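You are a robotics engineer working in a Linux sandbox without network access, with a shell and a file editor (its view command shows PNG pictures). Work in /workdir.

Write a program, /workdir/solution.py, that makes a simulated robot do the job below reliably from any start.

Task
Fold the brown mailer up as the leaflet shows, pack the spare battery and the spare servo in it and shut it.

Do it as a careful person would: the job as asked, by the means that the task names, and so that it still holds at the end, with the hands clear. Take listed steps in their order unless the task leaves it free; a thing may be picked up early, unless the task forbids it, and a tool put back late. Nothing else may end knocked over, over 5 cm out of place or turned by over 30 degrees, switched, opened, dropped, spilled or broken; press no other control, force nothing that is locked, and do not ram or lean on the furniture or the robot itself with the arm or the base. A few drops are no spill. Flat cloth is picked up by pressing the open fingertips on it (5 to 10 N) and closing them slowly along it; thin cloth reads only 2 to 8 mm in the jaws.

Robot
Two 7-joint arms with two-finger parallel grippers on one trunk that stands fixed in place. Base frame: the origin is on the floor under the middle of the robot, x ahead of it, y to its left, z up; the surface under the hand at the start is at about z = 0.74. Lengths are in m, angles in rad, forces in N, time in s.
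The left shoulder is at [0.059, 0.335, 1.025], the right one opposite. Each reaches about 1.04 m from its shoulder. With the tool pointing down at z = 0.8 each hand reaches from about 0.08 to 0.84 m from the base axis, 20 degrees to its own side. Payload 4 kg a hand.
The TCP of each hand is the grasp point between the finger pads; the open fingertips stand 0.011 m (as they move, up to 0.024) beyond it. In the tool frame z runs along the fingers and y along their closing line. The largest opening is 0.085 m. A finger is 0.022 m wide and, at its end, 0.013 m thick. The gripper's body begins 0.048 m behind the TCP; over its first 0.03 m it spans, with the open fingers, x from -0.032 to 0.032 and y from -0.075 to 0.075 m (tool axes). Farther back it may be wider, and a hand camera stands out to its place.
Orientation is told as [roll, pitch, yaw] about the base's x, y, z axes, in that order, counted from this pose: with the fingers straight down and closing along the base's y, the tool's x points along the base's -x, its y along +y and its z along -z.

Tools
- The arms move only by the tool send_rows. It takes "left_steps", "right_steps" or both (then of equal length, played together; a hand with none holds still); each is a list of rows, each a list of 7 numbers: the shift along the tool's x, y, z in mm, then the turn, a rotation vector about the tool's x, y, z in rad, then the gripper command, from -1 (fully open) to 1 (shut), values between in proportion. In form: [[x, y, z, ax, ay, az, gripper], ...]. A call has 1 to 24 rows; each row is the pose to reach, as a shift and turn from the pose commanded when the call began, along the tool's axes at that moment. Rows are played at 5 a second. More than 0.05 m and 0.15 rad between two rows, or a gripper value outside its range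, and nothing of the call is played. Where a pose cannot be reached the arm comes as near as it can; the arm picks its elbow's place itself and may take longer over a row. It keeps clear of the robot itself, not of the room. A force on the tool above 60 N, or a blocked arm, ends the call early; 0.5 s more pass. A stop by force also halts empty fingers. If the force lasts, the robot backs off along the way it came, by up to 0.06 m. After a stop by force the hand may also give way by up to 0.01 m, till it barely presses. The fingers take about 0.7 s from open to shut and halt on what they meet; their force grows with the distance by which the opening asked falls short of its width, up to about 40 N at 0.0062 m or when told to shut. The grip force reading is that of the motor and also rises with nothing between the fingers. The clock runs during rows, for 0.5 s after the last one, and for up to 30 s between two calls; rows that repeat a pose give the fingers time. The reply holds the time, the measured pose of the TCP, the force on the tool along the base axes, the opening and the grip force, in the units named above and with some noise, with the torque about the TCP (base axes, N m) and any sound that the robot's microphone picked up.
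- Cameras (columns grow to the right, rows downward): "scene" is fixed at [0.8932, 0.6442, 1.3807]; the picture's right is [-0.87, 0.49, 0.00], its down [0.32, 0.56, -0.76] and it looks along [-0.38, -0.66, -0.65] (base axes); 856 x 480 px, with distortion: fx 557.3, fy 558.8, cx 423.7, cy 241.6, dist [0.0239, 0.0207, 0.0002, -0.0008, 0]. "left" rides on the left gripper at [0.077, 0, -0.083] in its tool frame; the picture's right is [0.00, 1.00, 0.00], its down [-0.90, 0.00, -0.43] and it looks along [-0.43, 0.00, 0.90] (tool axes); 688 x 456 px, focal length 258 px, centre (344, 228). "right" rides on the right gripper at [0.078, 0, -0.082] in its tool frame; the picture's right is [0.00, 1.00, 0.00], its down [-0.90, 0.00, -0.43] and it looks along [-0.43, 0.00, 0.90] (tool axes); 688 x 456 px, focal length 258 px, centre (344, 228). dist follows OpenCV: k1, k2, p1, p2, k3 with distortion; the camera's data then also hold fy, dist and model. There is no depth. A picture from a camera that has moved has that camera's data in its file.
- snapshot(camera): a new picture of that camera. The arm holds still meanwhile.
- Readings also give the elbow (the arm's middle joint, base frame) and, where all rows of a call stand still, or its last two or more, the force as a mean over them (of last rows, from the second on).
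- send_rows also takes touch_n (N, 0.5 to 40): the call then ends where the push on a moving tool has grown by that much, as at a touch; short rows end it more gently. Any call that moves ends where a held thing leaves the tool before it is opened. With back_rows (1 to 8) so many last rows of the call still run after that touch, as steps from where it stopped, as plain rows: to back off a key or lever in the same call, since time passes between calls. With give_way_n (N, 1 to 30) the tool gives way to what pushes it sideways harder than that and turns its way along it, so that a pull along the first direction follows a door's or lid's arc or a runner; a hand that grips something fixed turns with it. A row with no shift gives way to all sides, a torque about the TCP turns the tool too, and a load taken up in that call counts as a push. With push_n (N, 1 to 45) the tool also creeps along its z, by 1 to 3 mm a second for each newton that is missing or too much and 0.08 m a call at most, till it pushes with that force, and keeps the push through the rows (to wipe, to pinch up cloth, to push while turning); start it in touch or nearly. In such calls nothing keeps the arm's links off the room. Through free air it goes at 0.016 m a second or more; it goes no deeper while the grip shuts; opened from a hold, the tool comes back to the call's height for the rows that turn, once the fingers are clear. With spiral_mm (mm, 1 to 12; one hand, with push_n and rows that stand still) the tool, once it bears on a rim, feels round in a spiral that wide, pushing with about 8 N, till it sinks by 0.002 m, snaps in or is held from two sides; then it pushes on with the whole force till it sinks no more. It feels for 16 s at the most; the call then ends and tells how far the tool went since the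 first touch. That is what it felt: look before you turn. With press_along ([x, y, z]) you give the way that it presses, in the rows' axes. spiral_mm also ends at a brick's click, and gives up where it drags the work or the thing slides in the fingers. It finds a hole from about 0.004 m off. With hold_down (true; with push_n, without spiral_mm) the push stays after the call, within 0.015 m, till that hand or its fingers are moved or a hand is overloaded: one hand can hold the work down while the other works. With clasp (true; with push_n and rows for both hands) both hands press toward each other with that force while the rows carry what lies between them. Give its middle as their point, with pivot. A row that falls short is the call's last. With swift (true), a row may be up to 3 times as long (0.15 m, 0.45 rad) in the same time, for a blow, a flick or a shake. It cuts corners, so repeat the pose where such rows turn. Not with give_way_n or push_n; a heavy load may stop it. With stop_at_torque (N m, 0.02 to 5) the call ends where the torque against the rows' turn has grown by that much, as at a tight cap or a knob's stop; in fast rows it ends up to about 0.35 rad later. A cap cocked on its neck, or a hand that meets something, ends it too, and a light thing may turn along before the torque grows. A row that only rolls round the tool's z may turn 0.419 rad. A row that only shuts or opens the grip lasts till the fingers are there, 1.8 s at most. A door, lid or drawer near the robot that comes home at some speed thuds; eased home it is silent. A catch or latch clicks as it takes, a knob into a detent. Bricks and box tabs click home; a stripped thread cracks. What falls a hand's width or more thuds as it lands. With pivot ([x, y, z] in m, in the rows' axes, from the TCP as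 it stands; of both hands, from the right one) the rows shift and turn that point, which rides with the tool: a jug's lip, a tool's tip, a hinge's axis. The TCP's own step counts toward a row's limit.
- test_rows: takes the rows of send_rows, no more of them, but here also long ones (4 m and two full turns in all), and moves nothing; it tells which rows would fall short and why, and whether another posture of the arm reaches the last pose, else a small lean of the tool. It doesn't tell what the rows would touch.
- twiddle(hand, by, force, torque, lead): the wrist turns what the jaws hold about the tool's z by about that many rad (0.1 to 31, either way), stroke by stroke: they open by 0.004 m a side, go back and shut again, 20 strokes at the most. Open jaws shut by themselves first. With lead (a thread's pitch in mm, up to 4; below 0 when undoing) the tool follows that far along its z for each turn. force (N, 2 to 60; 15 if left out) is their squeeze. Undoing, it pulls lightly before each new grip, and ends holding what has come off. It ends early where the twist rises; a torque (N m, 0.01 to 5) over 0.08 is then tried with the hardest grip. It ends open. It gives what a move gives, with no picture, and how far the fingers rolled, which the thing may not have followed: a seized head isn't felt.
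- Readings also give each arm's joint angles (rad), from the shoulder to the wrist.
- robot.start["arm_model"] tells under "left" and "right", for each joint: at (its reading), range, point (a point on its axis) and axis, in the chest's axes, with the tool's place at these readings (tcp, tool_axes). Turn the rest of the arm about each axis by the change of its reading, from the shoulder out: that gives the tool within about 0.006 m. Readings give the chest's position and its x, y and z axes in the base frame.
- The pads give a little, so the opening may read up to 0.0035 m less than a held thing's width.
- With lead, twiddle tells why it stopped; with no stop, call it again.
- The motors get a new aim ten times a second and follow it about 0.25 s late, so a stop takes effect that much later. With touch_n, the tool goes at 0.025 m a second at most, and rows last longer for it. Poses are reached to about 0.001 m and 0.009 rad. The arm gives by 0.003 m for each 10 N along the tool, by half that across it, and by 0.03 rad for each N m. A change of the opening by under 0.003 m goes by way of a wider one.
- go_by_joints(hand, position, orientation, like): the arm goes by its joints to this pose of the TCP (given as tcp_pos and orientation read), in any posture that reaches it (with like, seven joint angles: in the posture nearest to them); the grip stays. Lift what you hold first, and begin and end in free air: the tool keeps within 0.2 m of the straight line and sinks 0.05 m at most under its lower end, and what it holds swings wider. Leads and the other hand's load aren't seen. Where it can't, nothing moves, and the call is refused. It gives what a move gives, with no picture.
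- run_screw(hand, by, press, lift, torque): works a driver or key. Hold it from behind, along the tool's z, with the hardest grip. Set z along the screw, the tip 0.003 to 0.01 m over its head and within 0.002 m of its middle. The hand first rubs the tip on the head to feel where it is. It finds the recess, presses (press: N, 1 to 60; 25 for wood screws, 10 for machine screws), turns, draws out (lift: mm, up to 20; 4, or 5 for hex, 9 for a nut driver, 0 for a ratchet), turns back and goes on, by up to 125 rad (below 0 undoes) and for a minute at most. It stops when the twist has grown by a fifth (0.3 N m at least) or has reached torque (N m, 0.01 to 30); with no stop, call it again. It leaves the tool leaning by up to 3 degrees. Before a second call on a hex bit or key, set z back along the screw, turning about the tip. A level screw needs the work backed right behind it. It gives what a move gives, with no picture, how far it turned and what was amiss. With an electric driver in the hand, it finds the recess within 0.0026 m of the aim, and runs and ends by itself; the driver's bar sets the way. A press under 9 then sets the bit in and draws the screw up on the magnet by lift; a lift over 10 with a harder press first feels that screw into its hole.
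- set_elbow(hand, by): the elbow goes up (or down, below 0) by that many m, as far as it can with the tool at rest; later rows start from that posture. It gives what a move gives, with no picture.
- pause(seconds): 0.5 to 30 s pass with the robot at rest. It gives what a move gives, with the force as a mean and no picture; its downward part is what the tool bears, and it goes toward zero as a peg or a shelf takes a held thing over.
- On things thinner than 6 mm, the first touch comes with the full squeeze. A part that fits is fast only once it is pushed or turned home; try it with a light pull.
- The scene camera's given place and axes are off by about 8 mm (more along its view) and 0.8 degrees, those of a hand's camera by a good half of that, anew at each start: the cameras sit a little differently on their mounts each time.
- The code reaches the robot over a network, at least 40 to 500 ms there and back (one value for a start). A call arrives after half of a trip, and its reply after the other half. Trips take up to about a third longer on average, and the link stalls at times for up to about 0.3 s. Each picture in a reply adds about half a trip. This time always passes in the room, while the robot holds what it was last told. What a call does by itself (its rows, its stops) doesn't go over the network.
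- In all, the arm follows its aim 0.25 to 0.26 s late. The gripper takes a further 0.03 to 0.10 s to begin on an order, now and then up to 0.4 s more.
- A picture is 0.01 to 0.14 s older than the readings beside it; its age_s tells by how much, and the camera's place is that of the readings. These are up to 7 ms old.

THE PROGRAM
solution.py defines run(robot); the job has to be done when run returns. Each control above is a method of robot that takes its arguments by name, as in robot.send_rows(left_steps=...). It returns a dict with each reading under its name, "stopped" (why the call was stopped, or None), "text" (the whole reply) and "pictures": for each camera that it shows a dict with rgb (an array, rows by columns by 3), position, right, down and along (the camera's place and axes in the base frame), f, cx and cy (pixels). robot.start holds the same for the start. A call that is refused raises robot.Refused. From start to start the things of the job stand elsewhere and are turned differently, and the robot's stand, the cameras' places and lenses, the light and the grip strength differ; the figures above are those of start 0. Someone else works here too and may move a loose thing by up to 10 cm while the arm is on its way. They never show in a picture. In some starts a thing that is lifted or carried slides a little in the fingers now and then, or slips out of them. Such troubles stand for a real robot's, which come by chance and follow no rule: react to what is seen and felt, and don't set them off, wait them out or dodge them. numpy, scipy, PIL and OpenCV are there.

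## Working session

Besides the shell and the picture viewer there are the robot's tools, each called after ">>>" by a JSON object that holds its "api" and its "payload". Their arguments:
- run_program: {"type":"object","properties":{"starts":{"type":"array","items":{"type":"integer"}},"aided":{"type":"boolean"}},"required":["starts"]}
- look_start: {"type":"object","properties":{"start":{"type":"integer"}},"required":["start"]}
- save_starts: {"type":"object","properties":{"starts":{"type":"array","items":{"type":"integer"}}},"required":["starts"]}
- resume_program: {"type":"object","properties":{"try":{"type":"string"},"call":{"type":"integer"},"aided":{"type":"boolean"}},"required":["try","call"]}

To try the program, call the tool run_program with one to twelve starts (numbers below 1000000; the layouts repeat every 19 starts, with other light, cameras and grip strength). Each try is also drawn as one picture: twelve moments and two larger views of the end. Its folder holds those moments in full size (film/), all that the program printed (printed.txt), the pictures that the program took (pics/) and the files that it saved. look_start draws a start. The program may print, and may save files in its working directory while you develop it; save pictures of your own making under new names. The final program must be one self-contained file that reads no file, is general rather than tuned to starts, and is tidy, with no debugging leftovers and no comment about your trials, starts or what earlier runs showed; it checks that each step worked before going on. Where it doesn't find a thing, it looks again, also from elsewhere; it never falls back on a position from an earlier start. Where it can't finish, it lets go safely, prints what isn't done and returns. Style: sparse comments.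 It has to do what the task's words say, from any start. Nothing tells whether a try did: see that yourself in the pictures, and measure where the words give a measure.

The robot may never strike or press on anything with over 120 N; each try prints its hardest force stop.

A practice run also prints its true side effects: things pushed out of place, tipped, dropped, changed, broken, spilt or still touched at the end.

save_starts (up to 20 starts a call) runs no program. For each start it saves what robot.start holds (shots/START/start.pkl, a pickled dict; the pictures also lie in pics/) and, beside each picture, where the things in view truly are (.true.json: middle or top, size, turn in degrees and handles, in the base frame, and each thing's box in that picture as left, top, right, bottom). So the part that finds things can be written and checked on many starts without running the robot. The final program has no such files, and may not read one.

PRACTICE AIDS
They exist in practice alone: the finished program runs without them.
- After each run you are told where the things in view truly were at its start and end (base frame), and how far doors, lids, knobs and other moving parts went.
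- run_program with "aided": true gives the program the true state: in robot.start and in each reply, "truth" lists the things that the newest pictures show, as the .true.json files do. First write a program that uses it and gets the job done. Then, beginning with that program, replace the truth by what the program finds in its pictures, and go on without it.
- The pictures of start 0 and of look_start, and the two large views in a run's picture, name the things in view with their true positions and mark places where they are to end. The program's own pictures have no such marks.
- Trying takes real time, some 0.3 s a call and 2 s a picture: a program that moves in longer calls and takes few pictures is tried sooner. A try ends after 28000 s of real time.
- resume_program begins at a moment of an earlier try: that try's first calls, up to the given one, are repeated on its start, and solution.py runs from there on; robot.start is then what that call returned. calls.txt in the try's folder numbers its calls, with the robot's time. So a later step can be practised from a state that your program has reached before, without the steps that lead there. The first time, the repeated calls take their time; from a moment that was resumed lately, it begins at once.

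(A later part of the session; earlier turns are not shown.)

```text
truly, at the end (base frame, m): brown mailer middle [0.458, 0.019, 0.741], turned -91.0 degrees; brown mailer right wall top middle [0.457, -0.056, 0.794], turned to 94.0 degrees (shut 90.0, open 0.0); brown mailer left wall top middle [0.459, 0.095, 0.794], turned to 94.0 degrees (shut 90.0, open 0.0); brown mailer right outer wall middle [0.457, -0.059, 0.768], turned to 89.5 degrees (shut 90.0, open 0.0); brown mailer left outer wall middle [0.459, 0.098, 0.768], turned to 89.5 degrees (shut 90.0, open 0.0); brown mailer right lid wing middle [0.458, -0.046, 0.774], turned to 95.6 degrees (shut 90.0, open 0.0); brown mailer left lid wing middle [0.46, 0.084, 0.774], turned to 96.0 degrees (shut 90.0, open 0.0); brown mailer right inner wall middle [0.457, -0.052, 0.768], turned to 85.3 degrees (shut 90.0, open 0.0); brown mailer left inner wall middle [0.459, 0.091, 0.768], turned to 85.2 degrees (shut 90.0, open 0.0); brown mailer lid middle [0.458, 0.019, 0.793], turned to 90.8 degrees (shut 90.0, open 0.0); brown mailer front wall middle [0.411, 0.02, 0.768], turned to 89.0 degrees (shut 90.0, open 0.0); brown mailer back wall middle [0.504, 0.019, 0.768], turned to 91.4 degrees (shut 90.0, open 0.0); push-on knob middle [0.378, 0.567, 0.748], turned -94.0 degrees; red plug middle [0.684, -0.353, 0.746], turned 0.0 degrees; plug-in relay middle [0.448, 0.567, 0.755], turned -97.0 degrees
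truly, parts that move: brown mailer right outer wall turns from 90 (shut) to 0 (open) degrees: -0 at the start, -2.7 to 90.6 on the way, 89.5 at the end; brown mailer right back ear turns from 90 (shut) to 0 (open) degrees: 0 at the start, 0 to 157.3 on the way, 89.4 at the end; brown mailer right wall top turns from 90 (shut) to 0 (open) degrees: -0 at the start, -0.3 to 98 on the way, 94 at the end; brown mailer right inner wall turns from 90 (shut) to 0 (open) degrees: -0 at the start, -0 to 109.8 on the way, 85.3 at the end; brown mailer back wall turns from 90 (shut) to 0 (open) degrees: -0 at the start, -0 to 133.7 on the way, 91.4 at the end; brown mailer right front ear turns from 90 (shut) to 0 (open) degrees: -0 at the start, -21.1 to 165.8 on the way, 89.4 at the end; brown mailer right lid wing turns from 90 (shut) to 0 (open) degrees: 0 at the start, 0 to 161.7 on the way, 95.6 at the end; brown mailer left front ear turns from 90 (shut) to 0 (open) degrees: -0 at the start, -21.1 to 164.9 on the way, 89.4 at the end

start 82: the program ran to its end; ended at 887 s after 413 calls; force stops 0; side effects: none; picture: runs/069_start82/film.png
truly, at the start (base frame, m): brown mailer middle [0.426, 0.159, 0.741], turned -62.0 degrees; spare battery middle [0.36, -0.058, 0.748], turned 124.0 degrees; brown mailer inside top [0.429, 0.16, 0.743], turned -62.0 degrees; spare servo middle [0.626, -0.128, 0.749], turned -160.0 degrees; brown mailer back wall middle [0.49, 0.193, 0.741], turned to -0.0 degrees (shut 90.0, open 0.0); brown mailer left back ear middle [0.444, 0.276, 0.741], turned to 0.0 degrees (shut 90.0, open 0.0); brown mailer lid middle [0.553, 0.227, 0.741], turned to -0.0 degrees (shut 90.0, open 0.0); brown mailer left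 lid wing middle [0.512, 0.303, 0.741], turned to 0.0 degrees (shut 90.0, open 0.0); brown mailer left outer wall middle [0.376, 0.251, 0.741], turned to -0.0 degrees (shut 90.0, open 0.0); brown mailer tuck flap middle [0.612, 0.259, 0.741], turned to -0.0 degrees (shut 90.0, open 0.0); brown mailer right inner wall middle [0.503, 0.014, 0.741], turned to -0.0 degrees (shut 90.0, open 0.0); brown mailer left wall top middle [0.362, 0.277, 0.741], turned to -0.0 degrees (shut 90.0, open 0.0); brown mailer right lid wing middle [0.594, 0.151, 0.741], turned to 0.0 degrees (shut 90.0, open 0.0); brown mailer right back ear middle [0.533, 0.109, 0.741], turned to 0.0 degrees (shut 90.0, open 0.0); brown mailer left inner wall middle [0.348, 0.303, 0.741], turned to -0.0 degrees (shut 90.0, open 0.0); brown mailer right wall top middle [0.489, 0.04, 0.741], turned to -0.0 degrees (shut 90.0, open 0.0)
truly, at the end (base frame, m): brown mailer middle [0.466, 0.02, 0.741], turned -89.0 degrees; brown mailer left wall top middle [0.464, 0.095, 0.794], turned to 93.9 degrees (shut 90.0, open 0.0); brown mailer right wall top middle [0.467, -0.055, 0.794], turned to 93.8 degrees (shut 90.0, open 0.0); brown mailer left outer wall middle [0.464, 0.099, 0.768], turned to 89.5 degrees (shut 90.0, open 0.0); brown mailer right outer wall middle [0.467, -0.058, 0.768], turned to 89.5 degrees (shut 90.0, open 0.0); brown mailer left lid wing middle [0.465, 0.085, 0.774], turned to 96.1 degrees (shut 90.0, open 0.0); brown mailer left inner wall middle [0.464, 0.091, 0.768], turned to 85.3 degrees (shut 90.0, open 0.0); brown mailer right lid wing middle [0.468, -0.045, 0.774], turned to 95.2 degrees (shut 90.0, open 0.0); brown mailer right inner wall middle [0.467, -0.051, 0.768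], turned to 85.4 degrees (shut 90.0, open 0.0); brown mailer lid middle [0.466, 0.02, 0.793], turned to 91.0 degrees (shut 90.0, open 0.0); brown mailer front wall middle [0.419, 0.019, 0.768], turned to 89.1 degrees (shut 90.0, open 0.0); brown mailer tuck flap middle [0.422, 0.019, 0.768], turned to 88.6 degrees (shut 90.0, open 0.0); brown mailer back wall middle [0.511, 0.021, 0.768], turned to 91.3 degrees (shut 90.0, open 0.0); plug-in relay middle [0.398, 0.518, 0.755], turned -97.0 degrees; push-on knob middle [0.328, 0.517, 0.748], turned -94.0 degrees; red plug middle [0.634, -0.403, 0.746], turned 0.0 degrees
truly, parts that move: brown mailer back wall turns from 90 (shut) to 0 (open) degrees: -0 at the start, -0 to 133.9 on the way, 91.3 at the end; brown mailer left back ear turns from 90 (shut) to 0 (open) degrees: 0 at the start, 0 to 159.7 on the way, 89.4 at the end; brown mailer lid turns from 90 (shut) to 0 (open) degrees: -0 at the start, -4.9 to 91.5 on the way, 91 at the end; brown mailer left lid wing turns from 90 (shut) to 0 (open) degrees: 0 at the start, 0 to 162.8 on the way, 96.1 at the end; brown mailer left outer wall turns from 90 (shut) to 0 (open) degrees: -0 at the start, -0.2 to 90.9 on the way, 89.5 at the end; brown mailer tuck flap turns from 90 (shut) to 0 (open) degrees: -0 at the start, -33.5 to 103.8 on the way, 88.6 at the end; brown mailer right inner wall turns from 90 (shut) to 0 (open) degrees: -0 at the start, -0 to 109.9 on the way, 85.4 at the end; brown mailer left wall top turns from 90 (shut) to 0 (open) degrees: -0 at the start, -0 to 94.2 on the way, 93.9 at the end
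packing the servo: the servo was not gripped

start 83: the program ran to its end; ended at 940 s after 429 calls; force stops 0; side effects: none; picture: runs/069_start83/film.png
truly, at the start (base frame, m): brown mailer middle [0.375, 0.136, 0.741], turned -69.0 degrees; spare battery middle [0.322, -0.161, 0.748], turned -138.0 degrees; brown mailer inside top [0.379, 0.137, 0.743], turned -69.0 degrees; spare servo middle [0.356, -0.077, 0.749], turned 158.0 degrees; brown mailer left lid wing middle [0.48, 0.267, 0.741], turned to 0.0 degrees (shut 90.0, open 0.0); brown mailer lid middle [0.511, 0.187, 0.741], turned to -0.0 degrees (shut 90.0, open 0.0); brown mailer left back ear middle [0.409, 0.25, 0.741], turned to 0.0 degrees (shut 90.0, open 0.0); brown mailer back wall middle [0.444, 0.162, 0.741], turned to -0.0 degrees (shut 90.0, open 0.0); brown mailer tuck flap middle [0.574, 0.211, 0.741], turned to -0.0 degrees (shut 90.0, open 0.0); brown mailer right lid wing middle [0.541, 0.106, 0.741], turned to 0.0 degrees (shut 90.0, open 0.0); brown mailer left outer wall middle [0.338, 0.234, 0.741], turned to -0.0 degrees (shut 90.0, open 0.0); brown mailer right back ear middle [0.476, 0.072, 0.741], turned to 0.0 degrees (shut 90.0, open 0.0); brown mailer left wall top middle [0.328, 0.262, 0.741], turned to -0.0 degrees (shut 90.0, open 0.0); brown mailer left inner wall middle [0.318, 0.289, 0.741], turned to -0.0 degrees (shut 90.0, open 0.0); brown mailer right outer wall middle [0.413, 0.037, 0.741], turned to -0.0 degrees (shut 90.0, open 0.0); brown mailer left front ear middle [0.275, 0.199, 0.741], turned to -0.0 degrees (shut 90.0, open 0.0)
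truly, at the end (base frame, m): brown mailer middle [0.455, 0.017, 0.741], turned -88.0 degrees; brown mailer left wall top middle [0.452, 0.092, 0.794], turned to 94.0 degrees (shut 90.0, open 0.0); brown mailer right wall top middle [0.459, -0.058, 0.794], turned to 93.6 degrees (shut 90.0, open 0.0); brown mailer left outer wall middle [0.452, 0.095, 0.768], turned to 89.5 degrees (shut 90.0, open 0.0); brown mailer right outer wall middle [0.459, -0.062, 0.768], turned to 89.5 degrees (shut 90.0, open 0.0); brown mailer right lid wing middle [0.459, -0.048, 0.774], turned to 95.2 degrees (shut 90.0, open 0.0); brown mailer left lid wing middle [0.454, 0.082, 0.774], turned to 96.3 degrees (shut 90.0, open 0.0); brown mailer right inner wall middle [0.459, -0.055, 0.768], turned to 85.6 degrees (shut 90.0, open 0.0); brown mailer left inner wall middle [0.452, 0.088, 0.768], turned to 85.3 degrees (shut 90.0, open 0.0); brown mailer lid middle [0.456, 0.017, 0.793], turned to 90.7 degrees (shut 90.0, open 0.0); brown mailer front wall middle [0.409, 0.015, 0.768], turned to 89.0 degrees (shut 90.0, open 0.0); brown mailer back wall middle [0.501, 0.019, 0.768], turned to 91.4 degrees (shut 90.0, open 0.0); red plug middle [0.634, -0.353, 0.746], turned 0.0 degrees; mailer leaflet middle [0.749, 0.036, 0.873], turned -94.0 degrees; yellow plug middle [0.693, -0.351, 0.746], turned 0.0 degrees; plug-in relay middle [0.398, 0.568, 0.755], turned -97.0 degrees
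truly, parts that move: brown mailer left lid wing turns from 90 (shut) to 0 (open) degrees: 0 at the start, 0 to 163.2 on the way, 96.3 at the end; brown mailer lid turns from 90 (shut) to 0 (open) degrees: -0 at the start, -3 to 91.5 on the way, 90.7 at the end; brown mailer left back ear turns from 90 (shut) to 0 (open) degrees: 0 at the start, 0 to 158 on the way, 89.4 at the end; brown mailer back wall turns from 90 (shut) to 0 (open) degrees: -0 at the start, -0 to 133.5 on the way, 91.4 at the end; brown mailer tuck flap turns from 90 (shut) to 0 (open) degrees: -0 at the start, -33.2 to 101.1 on the way, 88.8 at the end; brown mailer right lid wing turns from 90 (shut) to 0 (open) degrees: 0 at the start, 0 to 167.1 on the way, 95.2 at the end; brown mailer left outer wall turns from 90 (shut) to 0 (open) degrees: -0 at the start, -0.2 to 90.6 on the way, 89.5 at the end; brown mailer right back ear turns from 90 (shut) to 0 (open) degrees: 0 at the start, 0 to 157.1 on the way, 89.4 at the end

start 84: the program ran to its end; ended at 944 s after 424 calls; force stops 0; side effects: none; picture: runs/069_start84/film.png
truly, at the start (base frame, m): brown mailer middle [0.363, 0.096, 0.741], turned -106.0 degrees; spare battery middle [0.561, -0.059, 0.748], turned 131.0 degrees; brown mailer inside top [0.367, 0.095, 0.743], turned -106.0 degrees; spare servo middle [0.434, -0.165, 0.749], turned -67.0 degrees; red plug middle [0.634, -0.303, 0.746], turned 0.0 degrees; brown mailer right lid wing middle [0.478, -0.027, 0.741], turned to 0.0 degrees (shut 90.0, open 0.0); brown mailer left back ear middle [0.458, 0.167, 0.741], turned to 0.0 degrees (shut 90.0, open 0.0); brown mailer left lid wing middle [0.526, 0.138, 0.741], turned to 0.0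 degrees (shut 90.0, open 0.0); brown mailer left inner wall middle [0.409, 0.253, 0.741], turned to -0.0 degrees (shut 90.0, open 0.0); brown mailer left wall top middle [0.401, 0.225, 0.741], turned to -0.0 degrees (shut 90.0, open 0.0); brown mailer left outer wall middle [0.392, 0.197, 0.741], turned to -0.0 degrees (shut 90.0, open 0.0); yellow plug middle [0.693, -0.301, 0.746], turned 0.0 degrees; brown mailer right back ear middle [0.406, -0.015, 0.741], turned to 0.0 degrees (shut 90.0, open 0.0); brown mailer back wall middle [0.434, 0.075, 0.741], turned to -0.0 degrees (shut 90.0, open 0.0); brown mailer lid middle [0.502, 0.056, 0.741], turned to -0.0 degrees (shut 90.0, open 0.0); brown mailer right inner wall middle [0.318, -0.062, 0.741], turned to -0.0 degrees (shut 90.0, open 0.0)
truly, at the end (base frame, m): brown mailer middle [0.469, 0.023, 0.741], turned -87.0 degrees; brown mailer left wall top middle [0.465, 0.098, 0.794], turned to 94.0 degrees (shut 90.0, open 0.0); brown mailer right wall top middle [0.473, -0.052, 0.794], turned to 93.6 degrees (shut 90.0, open 0.0); brown mailer left outer wall middle [0.465, 0.102, 0.768], turned to 89.5 degrees (shut 90.0, open 0.0); brown mailer left lid wing middle [0.468, 0.088, 0.774], turned to 97.0 degrees (shut 90.0, open 0.0); brown mailer left inner wall middle [0.466, 0.095, 0.768], turned to 85.2 degrees (shut 90.0, open 0.0); brown mailer right outer wall middle [0.473, -0.055, 0.768], turned to 89.5 degrees (shut 90.0, open 0.0); brown mailer right lid wing middle [0.474, -0.042, 0.774], turned to 95.2 degrees (shut 90.0, open 0.0); brown mailer right inner wall middle [0.473, -0.048, 0.768], turned to 85.6 degrees (shut 90.0, open 0.0); brown mailer lid middle [0.47, 0.023, 0.793], turned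 to 91.4 degrees (shut 90.0, open 0.0); brown mailer front wall middle [0.423, 0.021, 0.768], turned to 89.8 degrees (shut 90.0, open 0.0); brown mailer tuck flap middle [0.426, 0.021, 0.768], turned to 88.1 degrees (shut 90.0, open 0.0); brown mailer back wall middle [0.515, 0.026, 0.768], turned to 90.7 degrees (shut 90.0, open 0.0); red plug middle [0.634, -0.303, 0.746], turned 0.0 degrees; yellow plug middle [0.693, -0.301, 0.746], turned 0.0 degrees; mailer leaflet middle [0.764, 0.076, 0.873], turned -82.0 degrees
truly, parts that move: brown mailer right lid wing turns from 90 (shut) to 0 (open) degrees: 0 at the start, 0 to 161.4 on the way, 95.2 at the end; brown mailer left back ear turns from 90 (shut) to 0 (open) degrees: 0 at the start, -0.1 to 157.8 on the way, 89.4 at the end; brown mailer left lid wing turns from 90 (shut) to 0 (open) degrees: 0 at the start, 0 to 164.2 on the way, 97 at the end; brown mailer left inner wall turns from 90 (shut) to 0 (open) degrees: -0 at the start, -0 to 110.1 on the way, 85.2 at the end; brown mailer left wall top turns from 90 (shut) to 0 (open) degrees: -0 at the start, -0 to 94.4 on the way, 94 at the end; brown mailer left outer wall turns from 90 (shut) to 0 (open) degrees: -0 at the start, -0.2 to 90.7 on the way, 89.5 at the end; brown mailer right back ear turns from 90 (shut) to 0 (open) degrees: 0 at the start, 0 to 155.8 on the way, 89.4 at the end; brown mailer back wall turns from 90 (shut) to 0 (open) degrees: -0 at the start, -0.1 to 133 on the way, 90.7 at the end

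start 85: the program ran to its end; ended at 146 s after 87 calls; force stops 0; side effects: none; picture: runs/069_start85/film.png
truly, at the start (base frame, m): brown mailer middle [0.612, 0.101, 0.741], turned 156.0 degrees; spare battery middle [0.411, -0.047, 0.748], turned 98.0 degrees; brown mailer inside top [0.61, 0.097, 0.743], turned 156.0 degrees; spare servo middle [0.389, -0.161, 0.749], turned 123.0 degrees; brown mailer right wall top middle [0.489, 0.156, 0.741], turned to -0.0 degrees (shut 90.0, open 0.0); brown mailer right outer wall middle [0.516, 0.144, 0.741], turned to -0.0 degrees (shut 90.0, open 0.0); brown mailer right front ear middle [0.555, 0.205, 0.741], turned to -0.0 degrees (shut 90.0, open 0.0); brown mailer right inner wall middle [0.463, 0.168, 0.741], turned to -0.0 degrees (shut 90.0, open 0.0); brown mailer right back ear middle [0.496, 0.074, 0.741], turned to 0.0 degrees (shut 90.0, open 0.0); brown mailer front wall middle [0.642, 0.167, 0.741], turned to 0.0 degrees (shut 90.0, open 0.0); brown mailer back wall middle [0.582, 0.034, 0.741], turned to -0.0 degrees (shut 90.0, open 0.0); brown mailer right lid wing middle [0.474, 0.004, 0.741], turned to 0.0 degrees (shut 90.0, open 0.0); brown mailer lid middle [0.553, -0.031, 0.741], turned to -0.0 degrees (shut 90.0, open 0.0); brown mailer left front ear middle [0.728, 0.127, 0.741], turned to -0.0 degrees (shut 90.0, open 0.0); brown mailer tuck flap middle [0.525, -0.093, 0.741], turned to -0.0 degrees (shut 90.0, open 0.0); brown mailer left outer wall middle [0.708, 0.057, 0.741], turned to -0.0 degrees (shut 90.0, open 0.0)
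truly, at the end (base frame, m): brown mailer middle [0.612, 0.101, 0.741], turned 156.0 degrees; spare battery middle [0.521, -0.299, 0.748], turned 141.0 degrees; brown mailer inside top [0.61, 0.097, 0.743], turned 156.0 degrees; spare servo middle [0.707, -0.466, 0.749], turned -12.0 degrees; brown mailer right inner wall middle [0.463, 0.168, 0.742], turned to -0.0 degrees (shut 90.0, open 0.0); brown mailer right wall top middle [0.489, 0.156, 0.742], turned to -0.0 degrees (shut 90.0, open 0.0); brown mailer right outer wall middle [0.516, 0.144, 0.742], turned to 0.0 degrees (shut 90.0, open 0.0); red plug middle [0.446, -0.38, 0.746], turned -45.0 degrees; brown mailer right front ear middle [0.555, 0.205, 0.741], turned to -0.0 degrees (shut 90.0, open 0.0); brown mailer right back ear middle [0.496, 0.074, 0.742], turned to 0.0 degrees (shut 90.0, open 0.0); brown mailer tuck flap middle [0.525, -0.093, 0.741], turned to -0.0 degrees (shut 90.0, open 0.0); yellow plug middle [0.489, -0.42, 0.746], turned -45.0 degrees; brown mailer right lid wing middle [0.474, 0.004, 0.742], turned to -0.0 degrees (shut 90.0, open 0.0); brown mailer lid middle [0.553, -0.031, 0.742], turned to -0.0 degrees (shut 90.0, open 0.0); brown mailer front wall middle [0.642, 0.167, 0.741], turned to -0.0 degrees (shut 90.0, open 0.0); brown mailer back wall middle [0.582, 0.034, 0.742], turned to 0.0 degrees (shut 90.0, open 0.0)
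truly, parts that move: brown mailer right wall top turns from 90 (shut) to 0 (open) degrees: -0 at the start, -0 to -0 on the way, -0 at the end; brown mailer right outer wall turns from 90 (shut) to 0 (open) degrees: -0 at the start, -0 to -0 on the way, 0 at the end; brown mailer right front ear turns from 90 (shut) to 0 (open) degrees: -0 at the start, -0 to -0 on the way, -0 at the end; brown mailer right inner wall turns from 90 (shut) to 0 (open) degrees: -0 at the start, -0 to -0 on the way, -0 at the end; brown mailer right back ear turns from 90 (shut) to 0 (open) degrees: 0 at the start, 0 to 0 on the way, 0 at the end; brown mailer front wall turns from 90 (shut) to 0 (open) degrees: 0 at the start, 0 to 0 on the way, -0 at the end; brown mailer back wall turns from 90 (shut) to 0 (open) degrees: -0 at the start, -0 to -0 on the way, 0 at the end; brown mailer right lid wing turns from 90 (shut) to 0 (open) degrees: 0 at the start, 0 to 0 on the way, -0 at the end
raising the front wall: the servo was not found
raising the front wall: the servo was not found
raising the front wall: the servo was not found
raising the front wall: the servo was not found

start 86: the program ran to its end; ended at 929 s after 417 calls; force stops 0; side effects: none; picture: runs/069_start86/film.png
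truly, at the start (base frame, m): brown mailer middle [0.308, 0.11, 0.741], turned -86.0 degrees; spare battery middle [0.344, -0.134, 0.748], turned 128.0 degrees; brown mailer inside top [0.312, 0.11, 0.743], turned -86.0 degrees; spare servo middle [0.422, -0.116, 0.749], turned 81.0 degrees; brown mailer left lid wing middle [0.447, 0.205, 0.741], turned to 0.0 degrees (shut 90.0, open 0.0); brown mailer tuck flap middle [0.52, 0.124, 0.741], turned to -0.0 degrees (shut 90.0, open 0.0); brown mailer left back ear middle [0.373, 0.209, 0.741], turned to 0.0 degrees (shut 90.0, open 0.0); brown mailer lid middle [0.452, 0.119, 0.741], turned to -0.0 degrees (shut 90.0, open 0.0); brown mailer back wall middle [0.381, 0.115, 0.741], turned to -0.0 degrees (shut 90.0, open 0.0); brown mailer right lid wing middle [0.458, 0.034, 0.741], turned to 0.0 degrees (shut 90.0, open 0.0); brown mailer left wall top middle [0.299, 0.245, 0.741], turned to -0.0 degrees (shut 90.0, open 0.0); brown mailer left inner wall middle [0.298, 0.274, 0.741], turned to -0.0 degrees (shut 90.0, open 0.0); brown mailer left outer wall middle [0.301, 0.215, 0.741], turned to -0.0 degrees (shut 90.0, open 0.0); mailer leaflet middle [0.759, 0.074, 0.873], turned -84.0 degrees; brown mailer right back ear middle [0.385, 0.02, 0.741], turned to 0.0 degrees (shut 90.0, open 0.0); red plug middle [0.584, -0.353, 0.746], turned 0.0 degrees
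truly, at the end (base frame, m): brown mailer middle [0.462, 0.019, 0.741], turned -90.0 degrees; brown mailer left wall top middle [0.462, 0.095, 0.794], turned to 94.0 degrees (shut 90.0, open 0.0); brown mailer right wall top middle [0.462, -0.056, 0.794], turned to 93.2 degrees (shut 90.0, open 0.0); brown mailer left outer wall middle [0.463, 0.098, 0.768], turned to 89.5 degrees (shut 90.0, open 0.0); brown mailer right outer wall middle [0.462, -0.059, 0.768], turned to 89.5 degrees (shut 90.0, open 0.0); brown mailer left lid wing middle [0.463, 0.084, 0.774], turned to 96.8 degrees (shut 90.0, open 0.0); brown mailer left inner wall middle [0.462, 0.091, 0.768], turned to 85.2 degrees (shut 90.0, open 0.0); brown mailer right lid wing middle [0.463, -0.046, 0.774], turned to 95.1 degrees (shut 90.0, open 0.0); brown mailer right inner wall middle [0.462, -0.052, 0.768], turned to 86.0 degrees (shut 90.0, open 0.0); brown mailer lid middle [0.462, 0.019, 0.793], turned to 90.9 degrees (shut 90.0, open 0.0); brown mailer front wall middle [0.415, 0.02, 0.768], turned to 89.0 degrees (shut 90.0, open 0.0); brown mailer back wall middle [0.508, 0.019, 0.768], turned to 91.4 degrees (shut 90.0, open 0.0); red plug middle [0.584, -0.353, 0.746], turned 0.0 degrees; yellow plug middle [0.643, -0.351, 0.746], turned 0.0 degrees; mailer leaflet middle [0.759, 0.074, 0.873], turned -84.0 degrees; plug-in relay middle [0.348, 0.568, 0.755], turned -97.0 degrees
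truly, parts that move: brown mailer left lid wing turns from 90 (shut) to 0 (open) degrees: 0 at the start, 0 to 163.3 on the way, 96.8 at the end; brown mailer tuck flap turns from 90 (shut) to 0 (open) degrees: -0 at the start, -33.3 to 102.4 on the way, 88.6 at the end; brown mailer left back ear turns from 90 (shut) to 0 (open) degrees: 0 at the start, -0.1 to 158.6 on the way, 89.4 at the end; brown mailer lid turns from 90 (shut) to 0 (open) degrees: -0 at the start, -5.2 to 92.1 on the way, 90.9 at the end; brown mailer back wall turns from 90 (shut) to 0 (open) degrees: -0 at the start, -0 to 133.4 on the way, 91.4 at the end; brown mailer right lid wing turns from 90 (shut) to 0 (open) degrees: 0 at the start, 0 to 161.5 on the way, 95.1 at the end; brown mailer left wall top turns from 90 (shut) to 0 (open) degrees: -0 at the start, -0 to 95 on the way, 94 at the end; brown mailer left inner wall turns from 90 (shut) to 0 (open) degrees: -0 at the start, -0 to 110.1 on the way, 85.2 at the end

start 87: the program ran to its end; ended at 880 s after 414 calls; force stops 0; side effects: none; picture: runs/069_start87/film.png
truly, at the start (base frame, m): brown mailer middle [0.448, 0.18, 0.741], turned -113.0 degrees; spare battery middle [0.478, -0.064, 0.748], turned -105.0 degrees; brown mailer inside top [0.452, 0.178, 0.743], turned -113.0 degrees; spare servo middle [0.477, -0.156, 0.749], turned 72.0 degrees; brown mailer left outer wall middle [0.489, 0.277, 0.741], turned to -0.0 degrees (shut 90.0, open 0.0); brown mailer left wall top middle [0.501, 0.304, 0.741], turned to -0.0 degrees (shut 90.0, open 0.0); brown mailer left front ear middle [0.419, 0.295, 0.741], turned to -0.0 degrees (shut 90.0, open 0.0); brown mailer left inner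 wall middle [0.512, 0.331, 0.741], turned to -0.0 degrees (shut 90.0, open 0.0); brown mailer left back ear middle [0.551, 0.239, 0.741], turned to 0.0 degrees (shut 90.0, open 0.0); brown mailer front wall middle [0.381, 0.208, 0.741], turned to 0.0 degrees (shut 90.0, open 0.0); brown mailer back wall middle [0.515, 0.151, 0.741], turned to -0.0 degrees (shut 90.0, open 0.0); brown mailer right inner wall middle [0.384, 0.029, 0.741], turned to -0.0 degrees (shut 90.0, open 0.0); brown mailer left lid wing middle [0.615, 0.202, 0.741], turned to 0.0 degrees (shut 90.0, open 0.0); brown mailer right wall top middle [0.395, 0.056, 0.741], turned to -0.0 degrees (shut 90.0, open 0.0); brown mailer right back ear middle [0.476, 0.065, 0.741], turned to 0.0 degrees (shut 90.0, open 0.0); brown mailer right lid wing middle [0.547, 0.044, 0.741], turned to 0.0 degrees (shut 90.0, open 0.0)
truly, at the end (base frame, m): brown mailer middle [0.459, 0.021, 0.741], turned -87.0 degrees; brown mailer left wall top middle [0.455, 0.096, 0.794], turned to 94.0 degrees (shut 90.0, open 0.0); brown mailer right wall top middle [0.463, -0.054, 0.794], turned to 93.9 degrees (shut 90.0, open 0.0); brown mailer left outer wall middle [0.455, 0.099, 0.768], turned to 89.5 degrees (shut 90.0, open 0.0); brown mailer left lid wing middle [0.457, 0.086, 0.774], turned to 96.1 degrees (shut 90.0, open 0.0); brown mailer right outer wall middle [0.464, -0.058, 0.768], turned to 89.5 degrees (shut 90.0, open 0.0); brown mailer left inner wall middle [0.456, 0.092, 0.768], turned to 85.2 degrees (shut 90.0, open 0.0); brown mailer right lid wing middle [0.464, -0.044, 0.774], turned to 96.7 degrees (shut 90.0, open 0.0); brown mailer right inner wall middle [0.463, -0.051, 0.768], turned to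 85.3 degrees (shut 90.0, open 0.0); brown mailer lid middle [0.46, 0.021, 0.793], turned to 90.9 degrees (shut 90.0, open 0.0); brown mailer front wall middle [0.413, 0.018, 0.768], turned to 89.0 degrees (shut 90.0, open 0.0); brown mailer tuck flap middle [0.416, 0.018, 0.768], turned to 88.7 degrees (shut 90.0, open 0.0); brown mailer back wall middle [0.505, 0.023, 0.768], turned to 91.4 degrees (shut 90.0, open 0.0); red plug middle [0.684, -0.353, 0.746], turned 0.0 degrees; push-on knob middle [0.378, 0.567, 0.748], turned -94.0 degrees; plug-in relay middle [0.448, 0.567, 0.755], turned -97.0 degrees
truly, parts that move: brown mailer left outer wall turns from 90 (shut) to 0 (open) degrees: -0 at the start, -0.2 to 90.7 on the way, 89.5 at the end; brown mailer left wall top turns from 90 (shut) to 0 (open) degrees: -0 at the start, -0.1 to 94.5 on the way, 94 at the end; brown mailer left front ear turns from 90 (shut) to 0 (open) degrees: -0 at the start, -20.9 to 166.5 on the way, 89.4 at the end; brown mailer left inner wall turns from 90 (shut) to 0 (open) degrees: -0 at the start, -0 to 109.9 on the way, 85.2 at the end; brown mailer left back ear turns from 90 (shut) to 0 (open) degrees: 0 at the start, 0 to 158.1 on the way, 89.4 at the end; brown mailer front wall turns from 90 (shut) to 0 (open) degrees: 0 at the start, 0 to 143.7 on the way, 89 at the end; brown mailer back wall turns from 90 (shut) to 0 (open) degrees: -0 at the start, -0 to 133.6 on the way, 91.4 at the end; brown mailer right inner wall turns from 90 (shut) to 0 (open) degrees: -0 at the start, -0 to 109.7 on the way, 85.3 at the end
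```

```bash
cd /workdir; cat runs/069_start76/log.txt | cut -c1-260; echo ------; cat runs/069_start85/log.txt | cut -c1-260
```

```text
== 0 finding the things[] call 0 t=0
  look0 n=16 survey:982  (591 149 -142) err -0.4 0.2 -0.4 | 
  items battery [ 586. -105.  748.] m[159.6 198.3] yaw -95 tilt 0 err 4 servo [492. -68. 749.] m[211.5 111.6] yaw -58 tilt 0 err 0
  z 739.9 places [array([415., -60.]), array([500., -10.]), array([465.,  20.])] mount {1: array([-4.5, -0.8,  3.6,  0.3,  0.3,  0.2]), -1: array([ 0.2,  3.8, -2.6,  0.2, -0.3, -0.7])}
== 1 raising the front wall[] call 14 t=28
  look1 n=20 overview:1000  (591 149 -142) err -0.5 0.8 -0.6 | 
  items battery [ 586. -105.  748.] m[159.1 198.1] yaw -94 tilt 0 err 5 servo [492. -68. 749.] m[211.3 111.6] yaw -57 tilt 0 err 0
  pick battery right (array([1. , 0. , 3.9]), 123.0, 0)
  picked gap 30.2
  look2 n=35 overview:1000  (591 149 -142) err -0.3 0.8 -0.5 | 
  items battery [ 544. -288.  748.] m[303.8 317.7] yaw -94 tilt 0 err 8 servo [492. -68. 749.] m[211.2 111.5] yaw -57 tilt 0 err 0
  pick servo right (array([1.5, 0.4, 2.9]), 160.0, 0)
  picked gap 35.1
  look3 n=50 overview:1000  (591 149 -142) err -0.2 0.9 -0.6 | 
  items battery [ 544. -288.  748.] m[303.3 317.9] yaw -94 tilt 0 err 9 servo [ 587. -361.  749.] m[313.5 402. ] yaw -10 tilt 0 err 3
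  look4 n=53 slide:1225  (591 149 -142) err -0.6 0.8 -0.5 | 
  look5 n=59 slide:1232 the mailer is not in sight (535 132 -134) err 221.9 47.2 44.0 | 
!! raising the front wall: the mailer is not in sight
  look6 n=65 overview:1000 the mailer is not in sight (535 132 -134) err 221.9 47.2 44.0 | 
!! raising the front wall: the mailer is not in sight
  look7 n=70 overview:1000 the mailer is not in sight (535 132 -134) err 221.9 47.2 44.0 | 
!! raising the front wall: the mailer is not in sight
  look8 n=75 overview:1000 the mailer is not in sight (535 132 -134) err 221.9 47.2 44.0 | 
!! raising the front wall: the mailer is not in sight
END not done: raising the front wall t=150 FR=0 BA=0 LI=0 TU=-0 rFE=0 rBE=0 rO=0 rT=0 rI=0 rW=0 lFE=0 lBE=0 lO=0 lT=-0 lI=-0 lW=-0
------
== 0 finding the things[] call 0 t=0
  look0 n=16 survey:982  (612 101 156) err -0.3 0.2 -0.3 | 
  items battery [411. -47. 748.] m[123. 217.] yaw -58 tilt 0 err 5 servo [ 389. -161.  749.] m[ 96.2 330. ] yaw -33 tilt 0 err 1
  z 739.8 places [array([410., -60.]), array([485., -20.]), array([465.,  20.])] mount {1: array([-0.2,  1.5, -2.7, -0.5, -0.2, -0.1]), -1: array([ 2.9, -2.2,  6.8,  0.2,  0.3, -0. ])}
== 1 raising the front wall[] call 14 t=26
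  look1 n=20 overview:1000  (612 101 156) err -0.4 0.2 -0.3 | 
  items battery [411. -47. 748.] m[123.  217.2] yaw -58 tilt 0 err 3 servo [ 389. -161.  749.] m[ 96.2 330.2] yaw -33 tilt 0 err 1
  pick battery right (array([0. , 0. , 3.8]), 98.0, 0)
  picked gap 29.7
  look2 n=35 overview:1000  (612 101 156) err -0.4 0.2 -0.3 | 
  items battery [ 521. -299.  748.] m[-80.9 401.7] yaw -15 tilt 0 err 7 servo [ 389. -161.  749.] m[ 96.1 330.2] yaw -33 tilt 0 err 1
  pick servo right (array([0.3, 0.6, 2.8]), 123.0, 0)
  picked gap 35.1
     n=43 set_down:1164 r[-12.  22.   3.] g35  
     n=44 put_down:1155 r[-16.  21.   4.] g35  
  look3 n=50 overview:1000  (612 101 156) err -0.4 0.4 -0.3 | 
  ITEMS the servo was not found
!! raising the front wall: the servo was not found
  look4 n=58 overview:1000  (612 101 156) err -0.4 0.5 -0.3 | 
  look5 n=61 overview:1000  (612 101 156) err -0.5 0.5 -0.3 | 
  ITEMS the servo was not found
!! raising the front wall: the servo was not found
  look6 n=69 overview:1000  (612 101 156) err -0.3 0.4 -0.3 | 
  look7 n=72 overview:1000  (612 101 156) err -0.3 0.4 -0.3 | 
  ITEMS the servo was not found
!! raising the front wall: the servo was not found
  look8 n=80 overview:1000  (612 101 156) err -0.2 0.6 -0.3 | 
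  look9 n=83 overview:1000  (612 101 156) err -0.2 0.6 -0.3 | 
  ITEMS the servo was not found
!! raising the front wall: the servo was not found
END not done: raising the front wall t=145 FR=-0 BA=0 LI=-0 TU=-0 rFE=-0 rBE=0 rO=0 rT=-0 rI=-0 rW=-0 lFE=-0 lBE=0 lO=0 lT=-0 lW=-0
```

```bash
cd /workdir && cat tmp/lk.py; cat tmp/st.py; ls tmp; ls runs/069_start76 runs/069_start76/pics
```

```text
"lk.py RUN look..: overlay of truth/estimate on the views of these looks"
exec(open('/workdir/dev/off.py').read()); src=open('/workdir/dev/harness.py').read(); exec(src[:src.index('OVERRIDE =')])
import functools
@functools.lru_cache(None)
def data(run): return load(run),pickle.load(open(glob.glob('/workdir/runs/'+run)[0]+'/looks.pkl','rb'))
def case(run,k):
    S,L=data(run); l=L[k]; vs=[view_of(S[i],l['mount']) for i in l['shots']]
    T={t['name'].replace('brown mailer ',''):t for i in l['shots'] for t in S[i]['truth'] or []}
    b=Bench.__new__(Bench); b.frame=Frame(*l['frame']); b.angles=dict(l['angles']); b.holding={}; b.z=l['frame'][3]
    return b,vs,l,true_state(T)
if __name__=='__main__':
    ims=[]
    for a in sys.argv[1:]:
        run,k=a.split(':'); b,vs,l,(F,A)=case(run,int(k))
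        try: b.locate(vs,l['unsure'])
        except Failed as e: print(e)
        print(a,l['where'],{short(k):(round(b.angles[k]),A.get(k)) for k in l['unsure']})
        ims+=[overlay(v,b.frame,b.angles) for v in vs]
    sheet(ims,2,(688,456)) if len(ims)<=4 else sheet(ims,4,(430,285))
"st.py glob: per-place vision errors from the logs"
import re,glob,sys,collections,numpy as np
fr=collections.defaultdict(list); an=collections.defaultdict(list)
for g in sys.argv[1:]:
  for f in sorted(glob.glob('/workdir/runs/'+g+'/log.txt')):
    run=f.split('/')[-2]; stage=''
    for l in open(f):
        if l.startswith('=='): stage=l.split()[1]
        m=re.match(r'\s+look(\d+) n=\d+ (\w+):(\d+).*err (\S+) (\S+) (\S+)',l)
        if not m: continue
        e=np.hypot(float(m[4]),float(m[5]))+2.1*abs(float(m[6])); fr[m[2]].append((round(e,1),run+':'+m[1]))
        for a in re.finditer(r'\?(\w+)=(-?\d+)(?:\[(-?\d+)\])?',l):
            an[m[2],re.sub('^[lr]','',a[1])].append((int(a[3])-int(a[2]) if a[3] else 0,int(a[2]),run+':'+m[1]))
for k,v in fr.items(): v.sort(); print(k,len(v),'med',v[len(v)//2][0],'worst',[x for x in v[-4:] if x[0]>4])
for k,v in an.items(): v.sort(key=lambda x:abs(x[0])); print(k,len(v),'true %d..%d'%(min(x[1] for x in v),max(x[1] for x in v)),[x for x in v[-5:] if abs(x[0])>4])
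a.png
all0.png
all1.png
e.py
ed.py
f.py
fake.py
g.py
g.sh
geo.py
ig.py
ig2.py
j.py
j2.py
j3.py
j4.py
k2.py
keys.py
lid.py
lk.py
m.py
m3.py
o1
o2
ortho.py
pi.py
pi2.py
rect.py
se.py
sh.py
st.py
t.py
top.py
v1.py
v2.py
v3.py
v4.py
v5.py
v6.py
v7.py
runs/069_start76:
calls.txt
film
film.png
log.txt
looks.pkl
pics
printed.txt
replies.txt
shots.pkl
solution.py
state0.txt
state1.txt

runs/069_start76/pics:
000_left.json
000_left.png
000_right.json
000_right.png
000_scene.json
000_scene.png
002_right.json
002_right.png
003_left.json
003_left.png
007_right.json
007_right.png
008_left.json
008_left.png
011_right.json
011_right.png
012_left.json
012_left.png
018_right.json
018_right.png
019_left.json
019_left.png
023_right.json
023_right.png
024_left.json
024_left.png
027_right.json
027_right.png
043_right.json
043_right.png
044_left.json
044_left.png
047_right.json
047_right.png
063_right.json
063_right.png
064_left.json
064_left.png
067_right.json
067_right.png
068_left.json
068_left.png
075_right.json
075_right.png
076_left.json
076_left.png
083_right.json
083_right.png
084_left.json
084_left.png
089_right.json
089_right.png
090_left.json
090_left.png
095_right.json
095_right.png
096_left.json
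096_left.png
097_scene.json
097_scene.png
```

```bash
cd /workdir && grep -A12 -E '^--- (54|55|56|57) ' runs/069_start76/replies.txt | cut -c1-220 | head -70; cat dev/off.py; cat tmp/fake.py
```

```text
--- 54 raising the front wall[] send_rows {'right_steps': 24, 'left_steps': 24}
clock: 109.5
left_tcp_pos: [0.6664, 0.1112, 0.7668]
left_orientation: [0.005, 0.002, -2.423]
left_ft_force: [1.7, 0.1, 2.7]
left_ft_torque: [0.02, -0.02, -0.01]
left_finger_gap: 0.0001
left_grasp_force: 25.1
left_joint angles: [0.431, 1.066, 0.209, 1.021, -0.209, 1.068, -0.948]
left_elbow: [0.3975, 0.1849, 1.2259]
right_tcp_pos: [0.4755, -0.0547, 0.7655]
right_orientation: [-0.002, 0.0, -2.419]
right_ft_force: [-0.4, -0.8, -0.1]
--
--- 55 raising the front wall[] send_rows {'right_steps': 24, 'left_steps': 24}
clock: 115.0
left_tcp_pos: [0.5752, 0.1414, 0.7667]
left_orientation: [0.005, -0.003, -1.711]
left_ft_force: [0.3, 0.7, 1.9]
left_ft_torque: [0.05, -0.03, 0.01]
left_finger_gap: 0.0001
left_grasp_force: 24.7
left_joint angles: [0.555, 0.89, 0.365, 1.484, -0.386, 0.834, -1.485]
left_elbow: [0.3413, 0.1625, 1.2889]
right_tcp_pos: [0.5399, -0.1091, 0.7651]
right_orientation: [-0.004, 0.0, -1.709]
right_ft_force: [-0.4, -0.4, -0.5]
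--
--- 56 raising the front wall[] send_rows {'right_steps': 22, 'left_steps': 22}
clock: 120.2
left_tcp_pos: [0.4833, 0.0653, 0.7671]
left_orientation: [0.0, 0.0, -1.574]
left_ft_force: [0.4, 0.4, 0.2]
left_ft_torque: [0.01, -0.01, -0.02]
left_finger_gap: 0.0001
left_grasp_force: 28.1
left_joint angles: [0.81, 0.82, 0.407, 1.672, -0.442, 0.744, -1.756]
left_elbow: [0.2797, 0.1082, 1.3121]
right_tcp_pos: [0.4816, -0.1872, 0.7653]
right_orientation: [-0.002, 0.004, -1.569]
right_ft_force: [-0.2, -0.4, 0.3]
--
--- 57 raising the front wall[] send_rows {'right_steps': 7, 'left_steps': 7}
clock: 122.3
left_tcp_pos: [0.4837, 0.0733, 0.8566]
left_orientation: [0.004, -0.002, -1.573]
left_ft_force: [0.2, 0.0, 0.0]
left_ft_torque: [-0.01, 0.03, -0.01]
left_finger_gap: 0.0001
left_grasp_force: 28.5
left_joint angles: [0.841, 0.665, 0.476, 1.628, -0.36, 0.934, -1.805]
left_elbow: [0.2394, 0.1382, 1.3555]
right_tcp_pos: [0.4833, -0.1945, 0.8553]
right_orientation: [0.0, 0.004, -1.569]
right_ft_force: [0.0, 0.2, -0.3]
import glob,pickle,json,os,sys,time
for f in sorted(glob.glob('/workdir/src/*.py')): exec(compile(open(f).read(),f,'exec'))
np.set_printoptions(precision=1,suppress=True,linewidth=200)
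def pose_of(reply,s):
    a=Arms.__new__(Arms); a.reply=reply; return a.pose(s)
def load(run):
    d=glob.glob('/workdir/runs/'+run)[0]; S=pickle.load(open(d+'/shots.pkl','rb')); fs=[f for f in sorted(glob.glob(d+'/pics/*.png'),key=lambda f:int(os.path.basename(f).split('_')[0])) if not os.path.basename(f).startswith('000')]
    for s,f in zip(S,fs[-len(S):]): s['file']=f; assert s['cam'] in f
    return S
def view_of(s,mounts):
    side=RIGHT if s['cam']=='right' else LEFT
    return View(dict(s['pic'],rgb=cv2.imread(s['file'])[...,::-1]),side,mounts[side],[pose_of(s['reply'],k) for k in SIDES])
def overlay(v,F,ang,k=1):
    im=cv2.resize(np.ascontiguousarray((255*(v.rgb[...,::-1]/255)**.8).astype('u1')),None,fx=k,fy=k); im[cv2.resize(v.room,None,fx=k,fy=k)==0,0]=120
    p,a,o,free,uv,n=v.edges(F,ang)
    for q,f in zip(uv,free): cv2.circle(im,tuple(np.round((q+.5)*k-.5).astype(int)),1,(0,255,0) if f else (255,0,255),-1)
    return im
def sheet(ims,cols=3,size=(516,342)):
    ims=[cv2.resize(i,size,interpolation=cv2.INTER_AREA) for i in ims]
    while len(ims)%cols: ims.append(ims[0]*0)
    cv2.imwrite('/workdir/tmp/a.png',np.vstack([np.hstack(ims[i:i+cols]) for i in range(0,len(ims),cols)]))
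def thing(T,n): return next((t for t in T if t['name']==n),None)
"fake.py RUN [p_fail]: runs the whole job on a kinematic stand-in, to catch Python errors"
exec(open('/workdir/dev/off.py').read())
run_=sys.argv[1]; PF=float(sys.argv[2]) if len(sys.argv)>2 else 0; rng=np.random.default_rng(int(sys.argv[3]) if len(sys.argv)>3 else 0)
S=load(run_); st=pickle.load(open('/workdir/shots/%d/start.pkl'%(int(run_.split('start')[1])%19),'rb'))
class Fake:
    class Refused(Exception): pass
    def __init__(s): s.start=dict(st); s.r=dict(st); s.rows=0; s.g={k:85 for k in SIDES}
    def put(s,n,p,R): s.r[n+'_tcp_pos']=p/1000; s.r[n+'_orientation']=Rotation.from_matrix(R@DOWN).as_euler('xyz')
    def send_rows(s,**k):
        s.r=dict(s.r,text='heard a click',stopped=None); f=sys._getframe(3).f_code.co_name
        for q in SIDES:
            rows=k.get(NAME[q]+'_steps')
            if rows:
                a=np.array([[0]*7]+rows); assert len(rows)<=24 and np.linalg.norm(np.diff(a[:,:3],axis=0),axis=1).max()<=50 and np.isfinite(a).all()
                p,R,_=job.arms.aim[q]; s.put(NAME[q],p+R@a[-1,:3],R@rotvec(a[-1,3:6])); g=(1-a[-1,6])*42.5
                s.r[NAME[q]+'_finger_gap']=max(g,30*(f=='pick' or bool(job.carried)))/1000; n=len(rows)
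        s.rows+=n
        if f=='survey' and 'touch_n' in k: s.r['stopped']='touch'; p=s.r[NAME[job.nearer_hand(job.frame.origin)]+'_tcp_pos']; p[2]=.767
        elif rng.random()<PF: s.r['stopped']='force'
        return s.r
    def pause(s,seconds): s.rows+=5*seconds; return s.r
    def set_elbow(s,**k): return s.r
    def go_by_joints(s,hand,position,orientation,like): s.r=dict(s.r,**{hand+'_tcp_pos':position,hand+'_orientation':orientation}); return s.r
USUAL={'front':(22,86),'tuck':(20,52),'inner':(28,50),'outer':(50,),'back':(76,)}
class J(Job):
    n=0
    def view(self,s):
        self.n+=1; return view_of(S[min(self.n-1,5)],self.mount)
    def locate(self,views,unsure):
        for k,(lo,hi) in unsure.items():
            a=self.angles.get(k,0); u=USUAL.get(k if isinstance(k,str) else k[0],())
            self.angles[k]=a if a>45 else next((x for x in u if a<x<=hi),a)
    def find_items(self,views):
        if not self.items: Job.find_items(self,views)
    def set_down(self,s,item,pose): Job.set_down(self,s,item,pose); self.items[item]=V(*pose[0][:2],752); print('  parked',item,pose[0],'crowding %.1f'%self.table.crowding(pose))
    def pick(self,s,item,pose): print('  pick',item,pose[0],'heading %.0f crowding %.1f'%(heading_and_lean(pose[1])[0],self.table.crowding(pose))); Job.pick(self,s,item,pose)
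def find_grip(view,item,near): return Frame(*job.items[item][:2],job.frame.yaw+(0 if job.in_box(item) else 127),740),0
job=J(Fake()); stages=job.stages(); t0=time.time()
while stages and job.attempt(*stages[0]): stages.pop(0)
job.let_go(); job.rise(230); print(run_,'left',len(stages),'rows',job.arms.robot.rows,'cpu %.0f'%(time.time()-t0))
```

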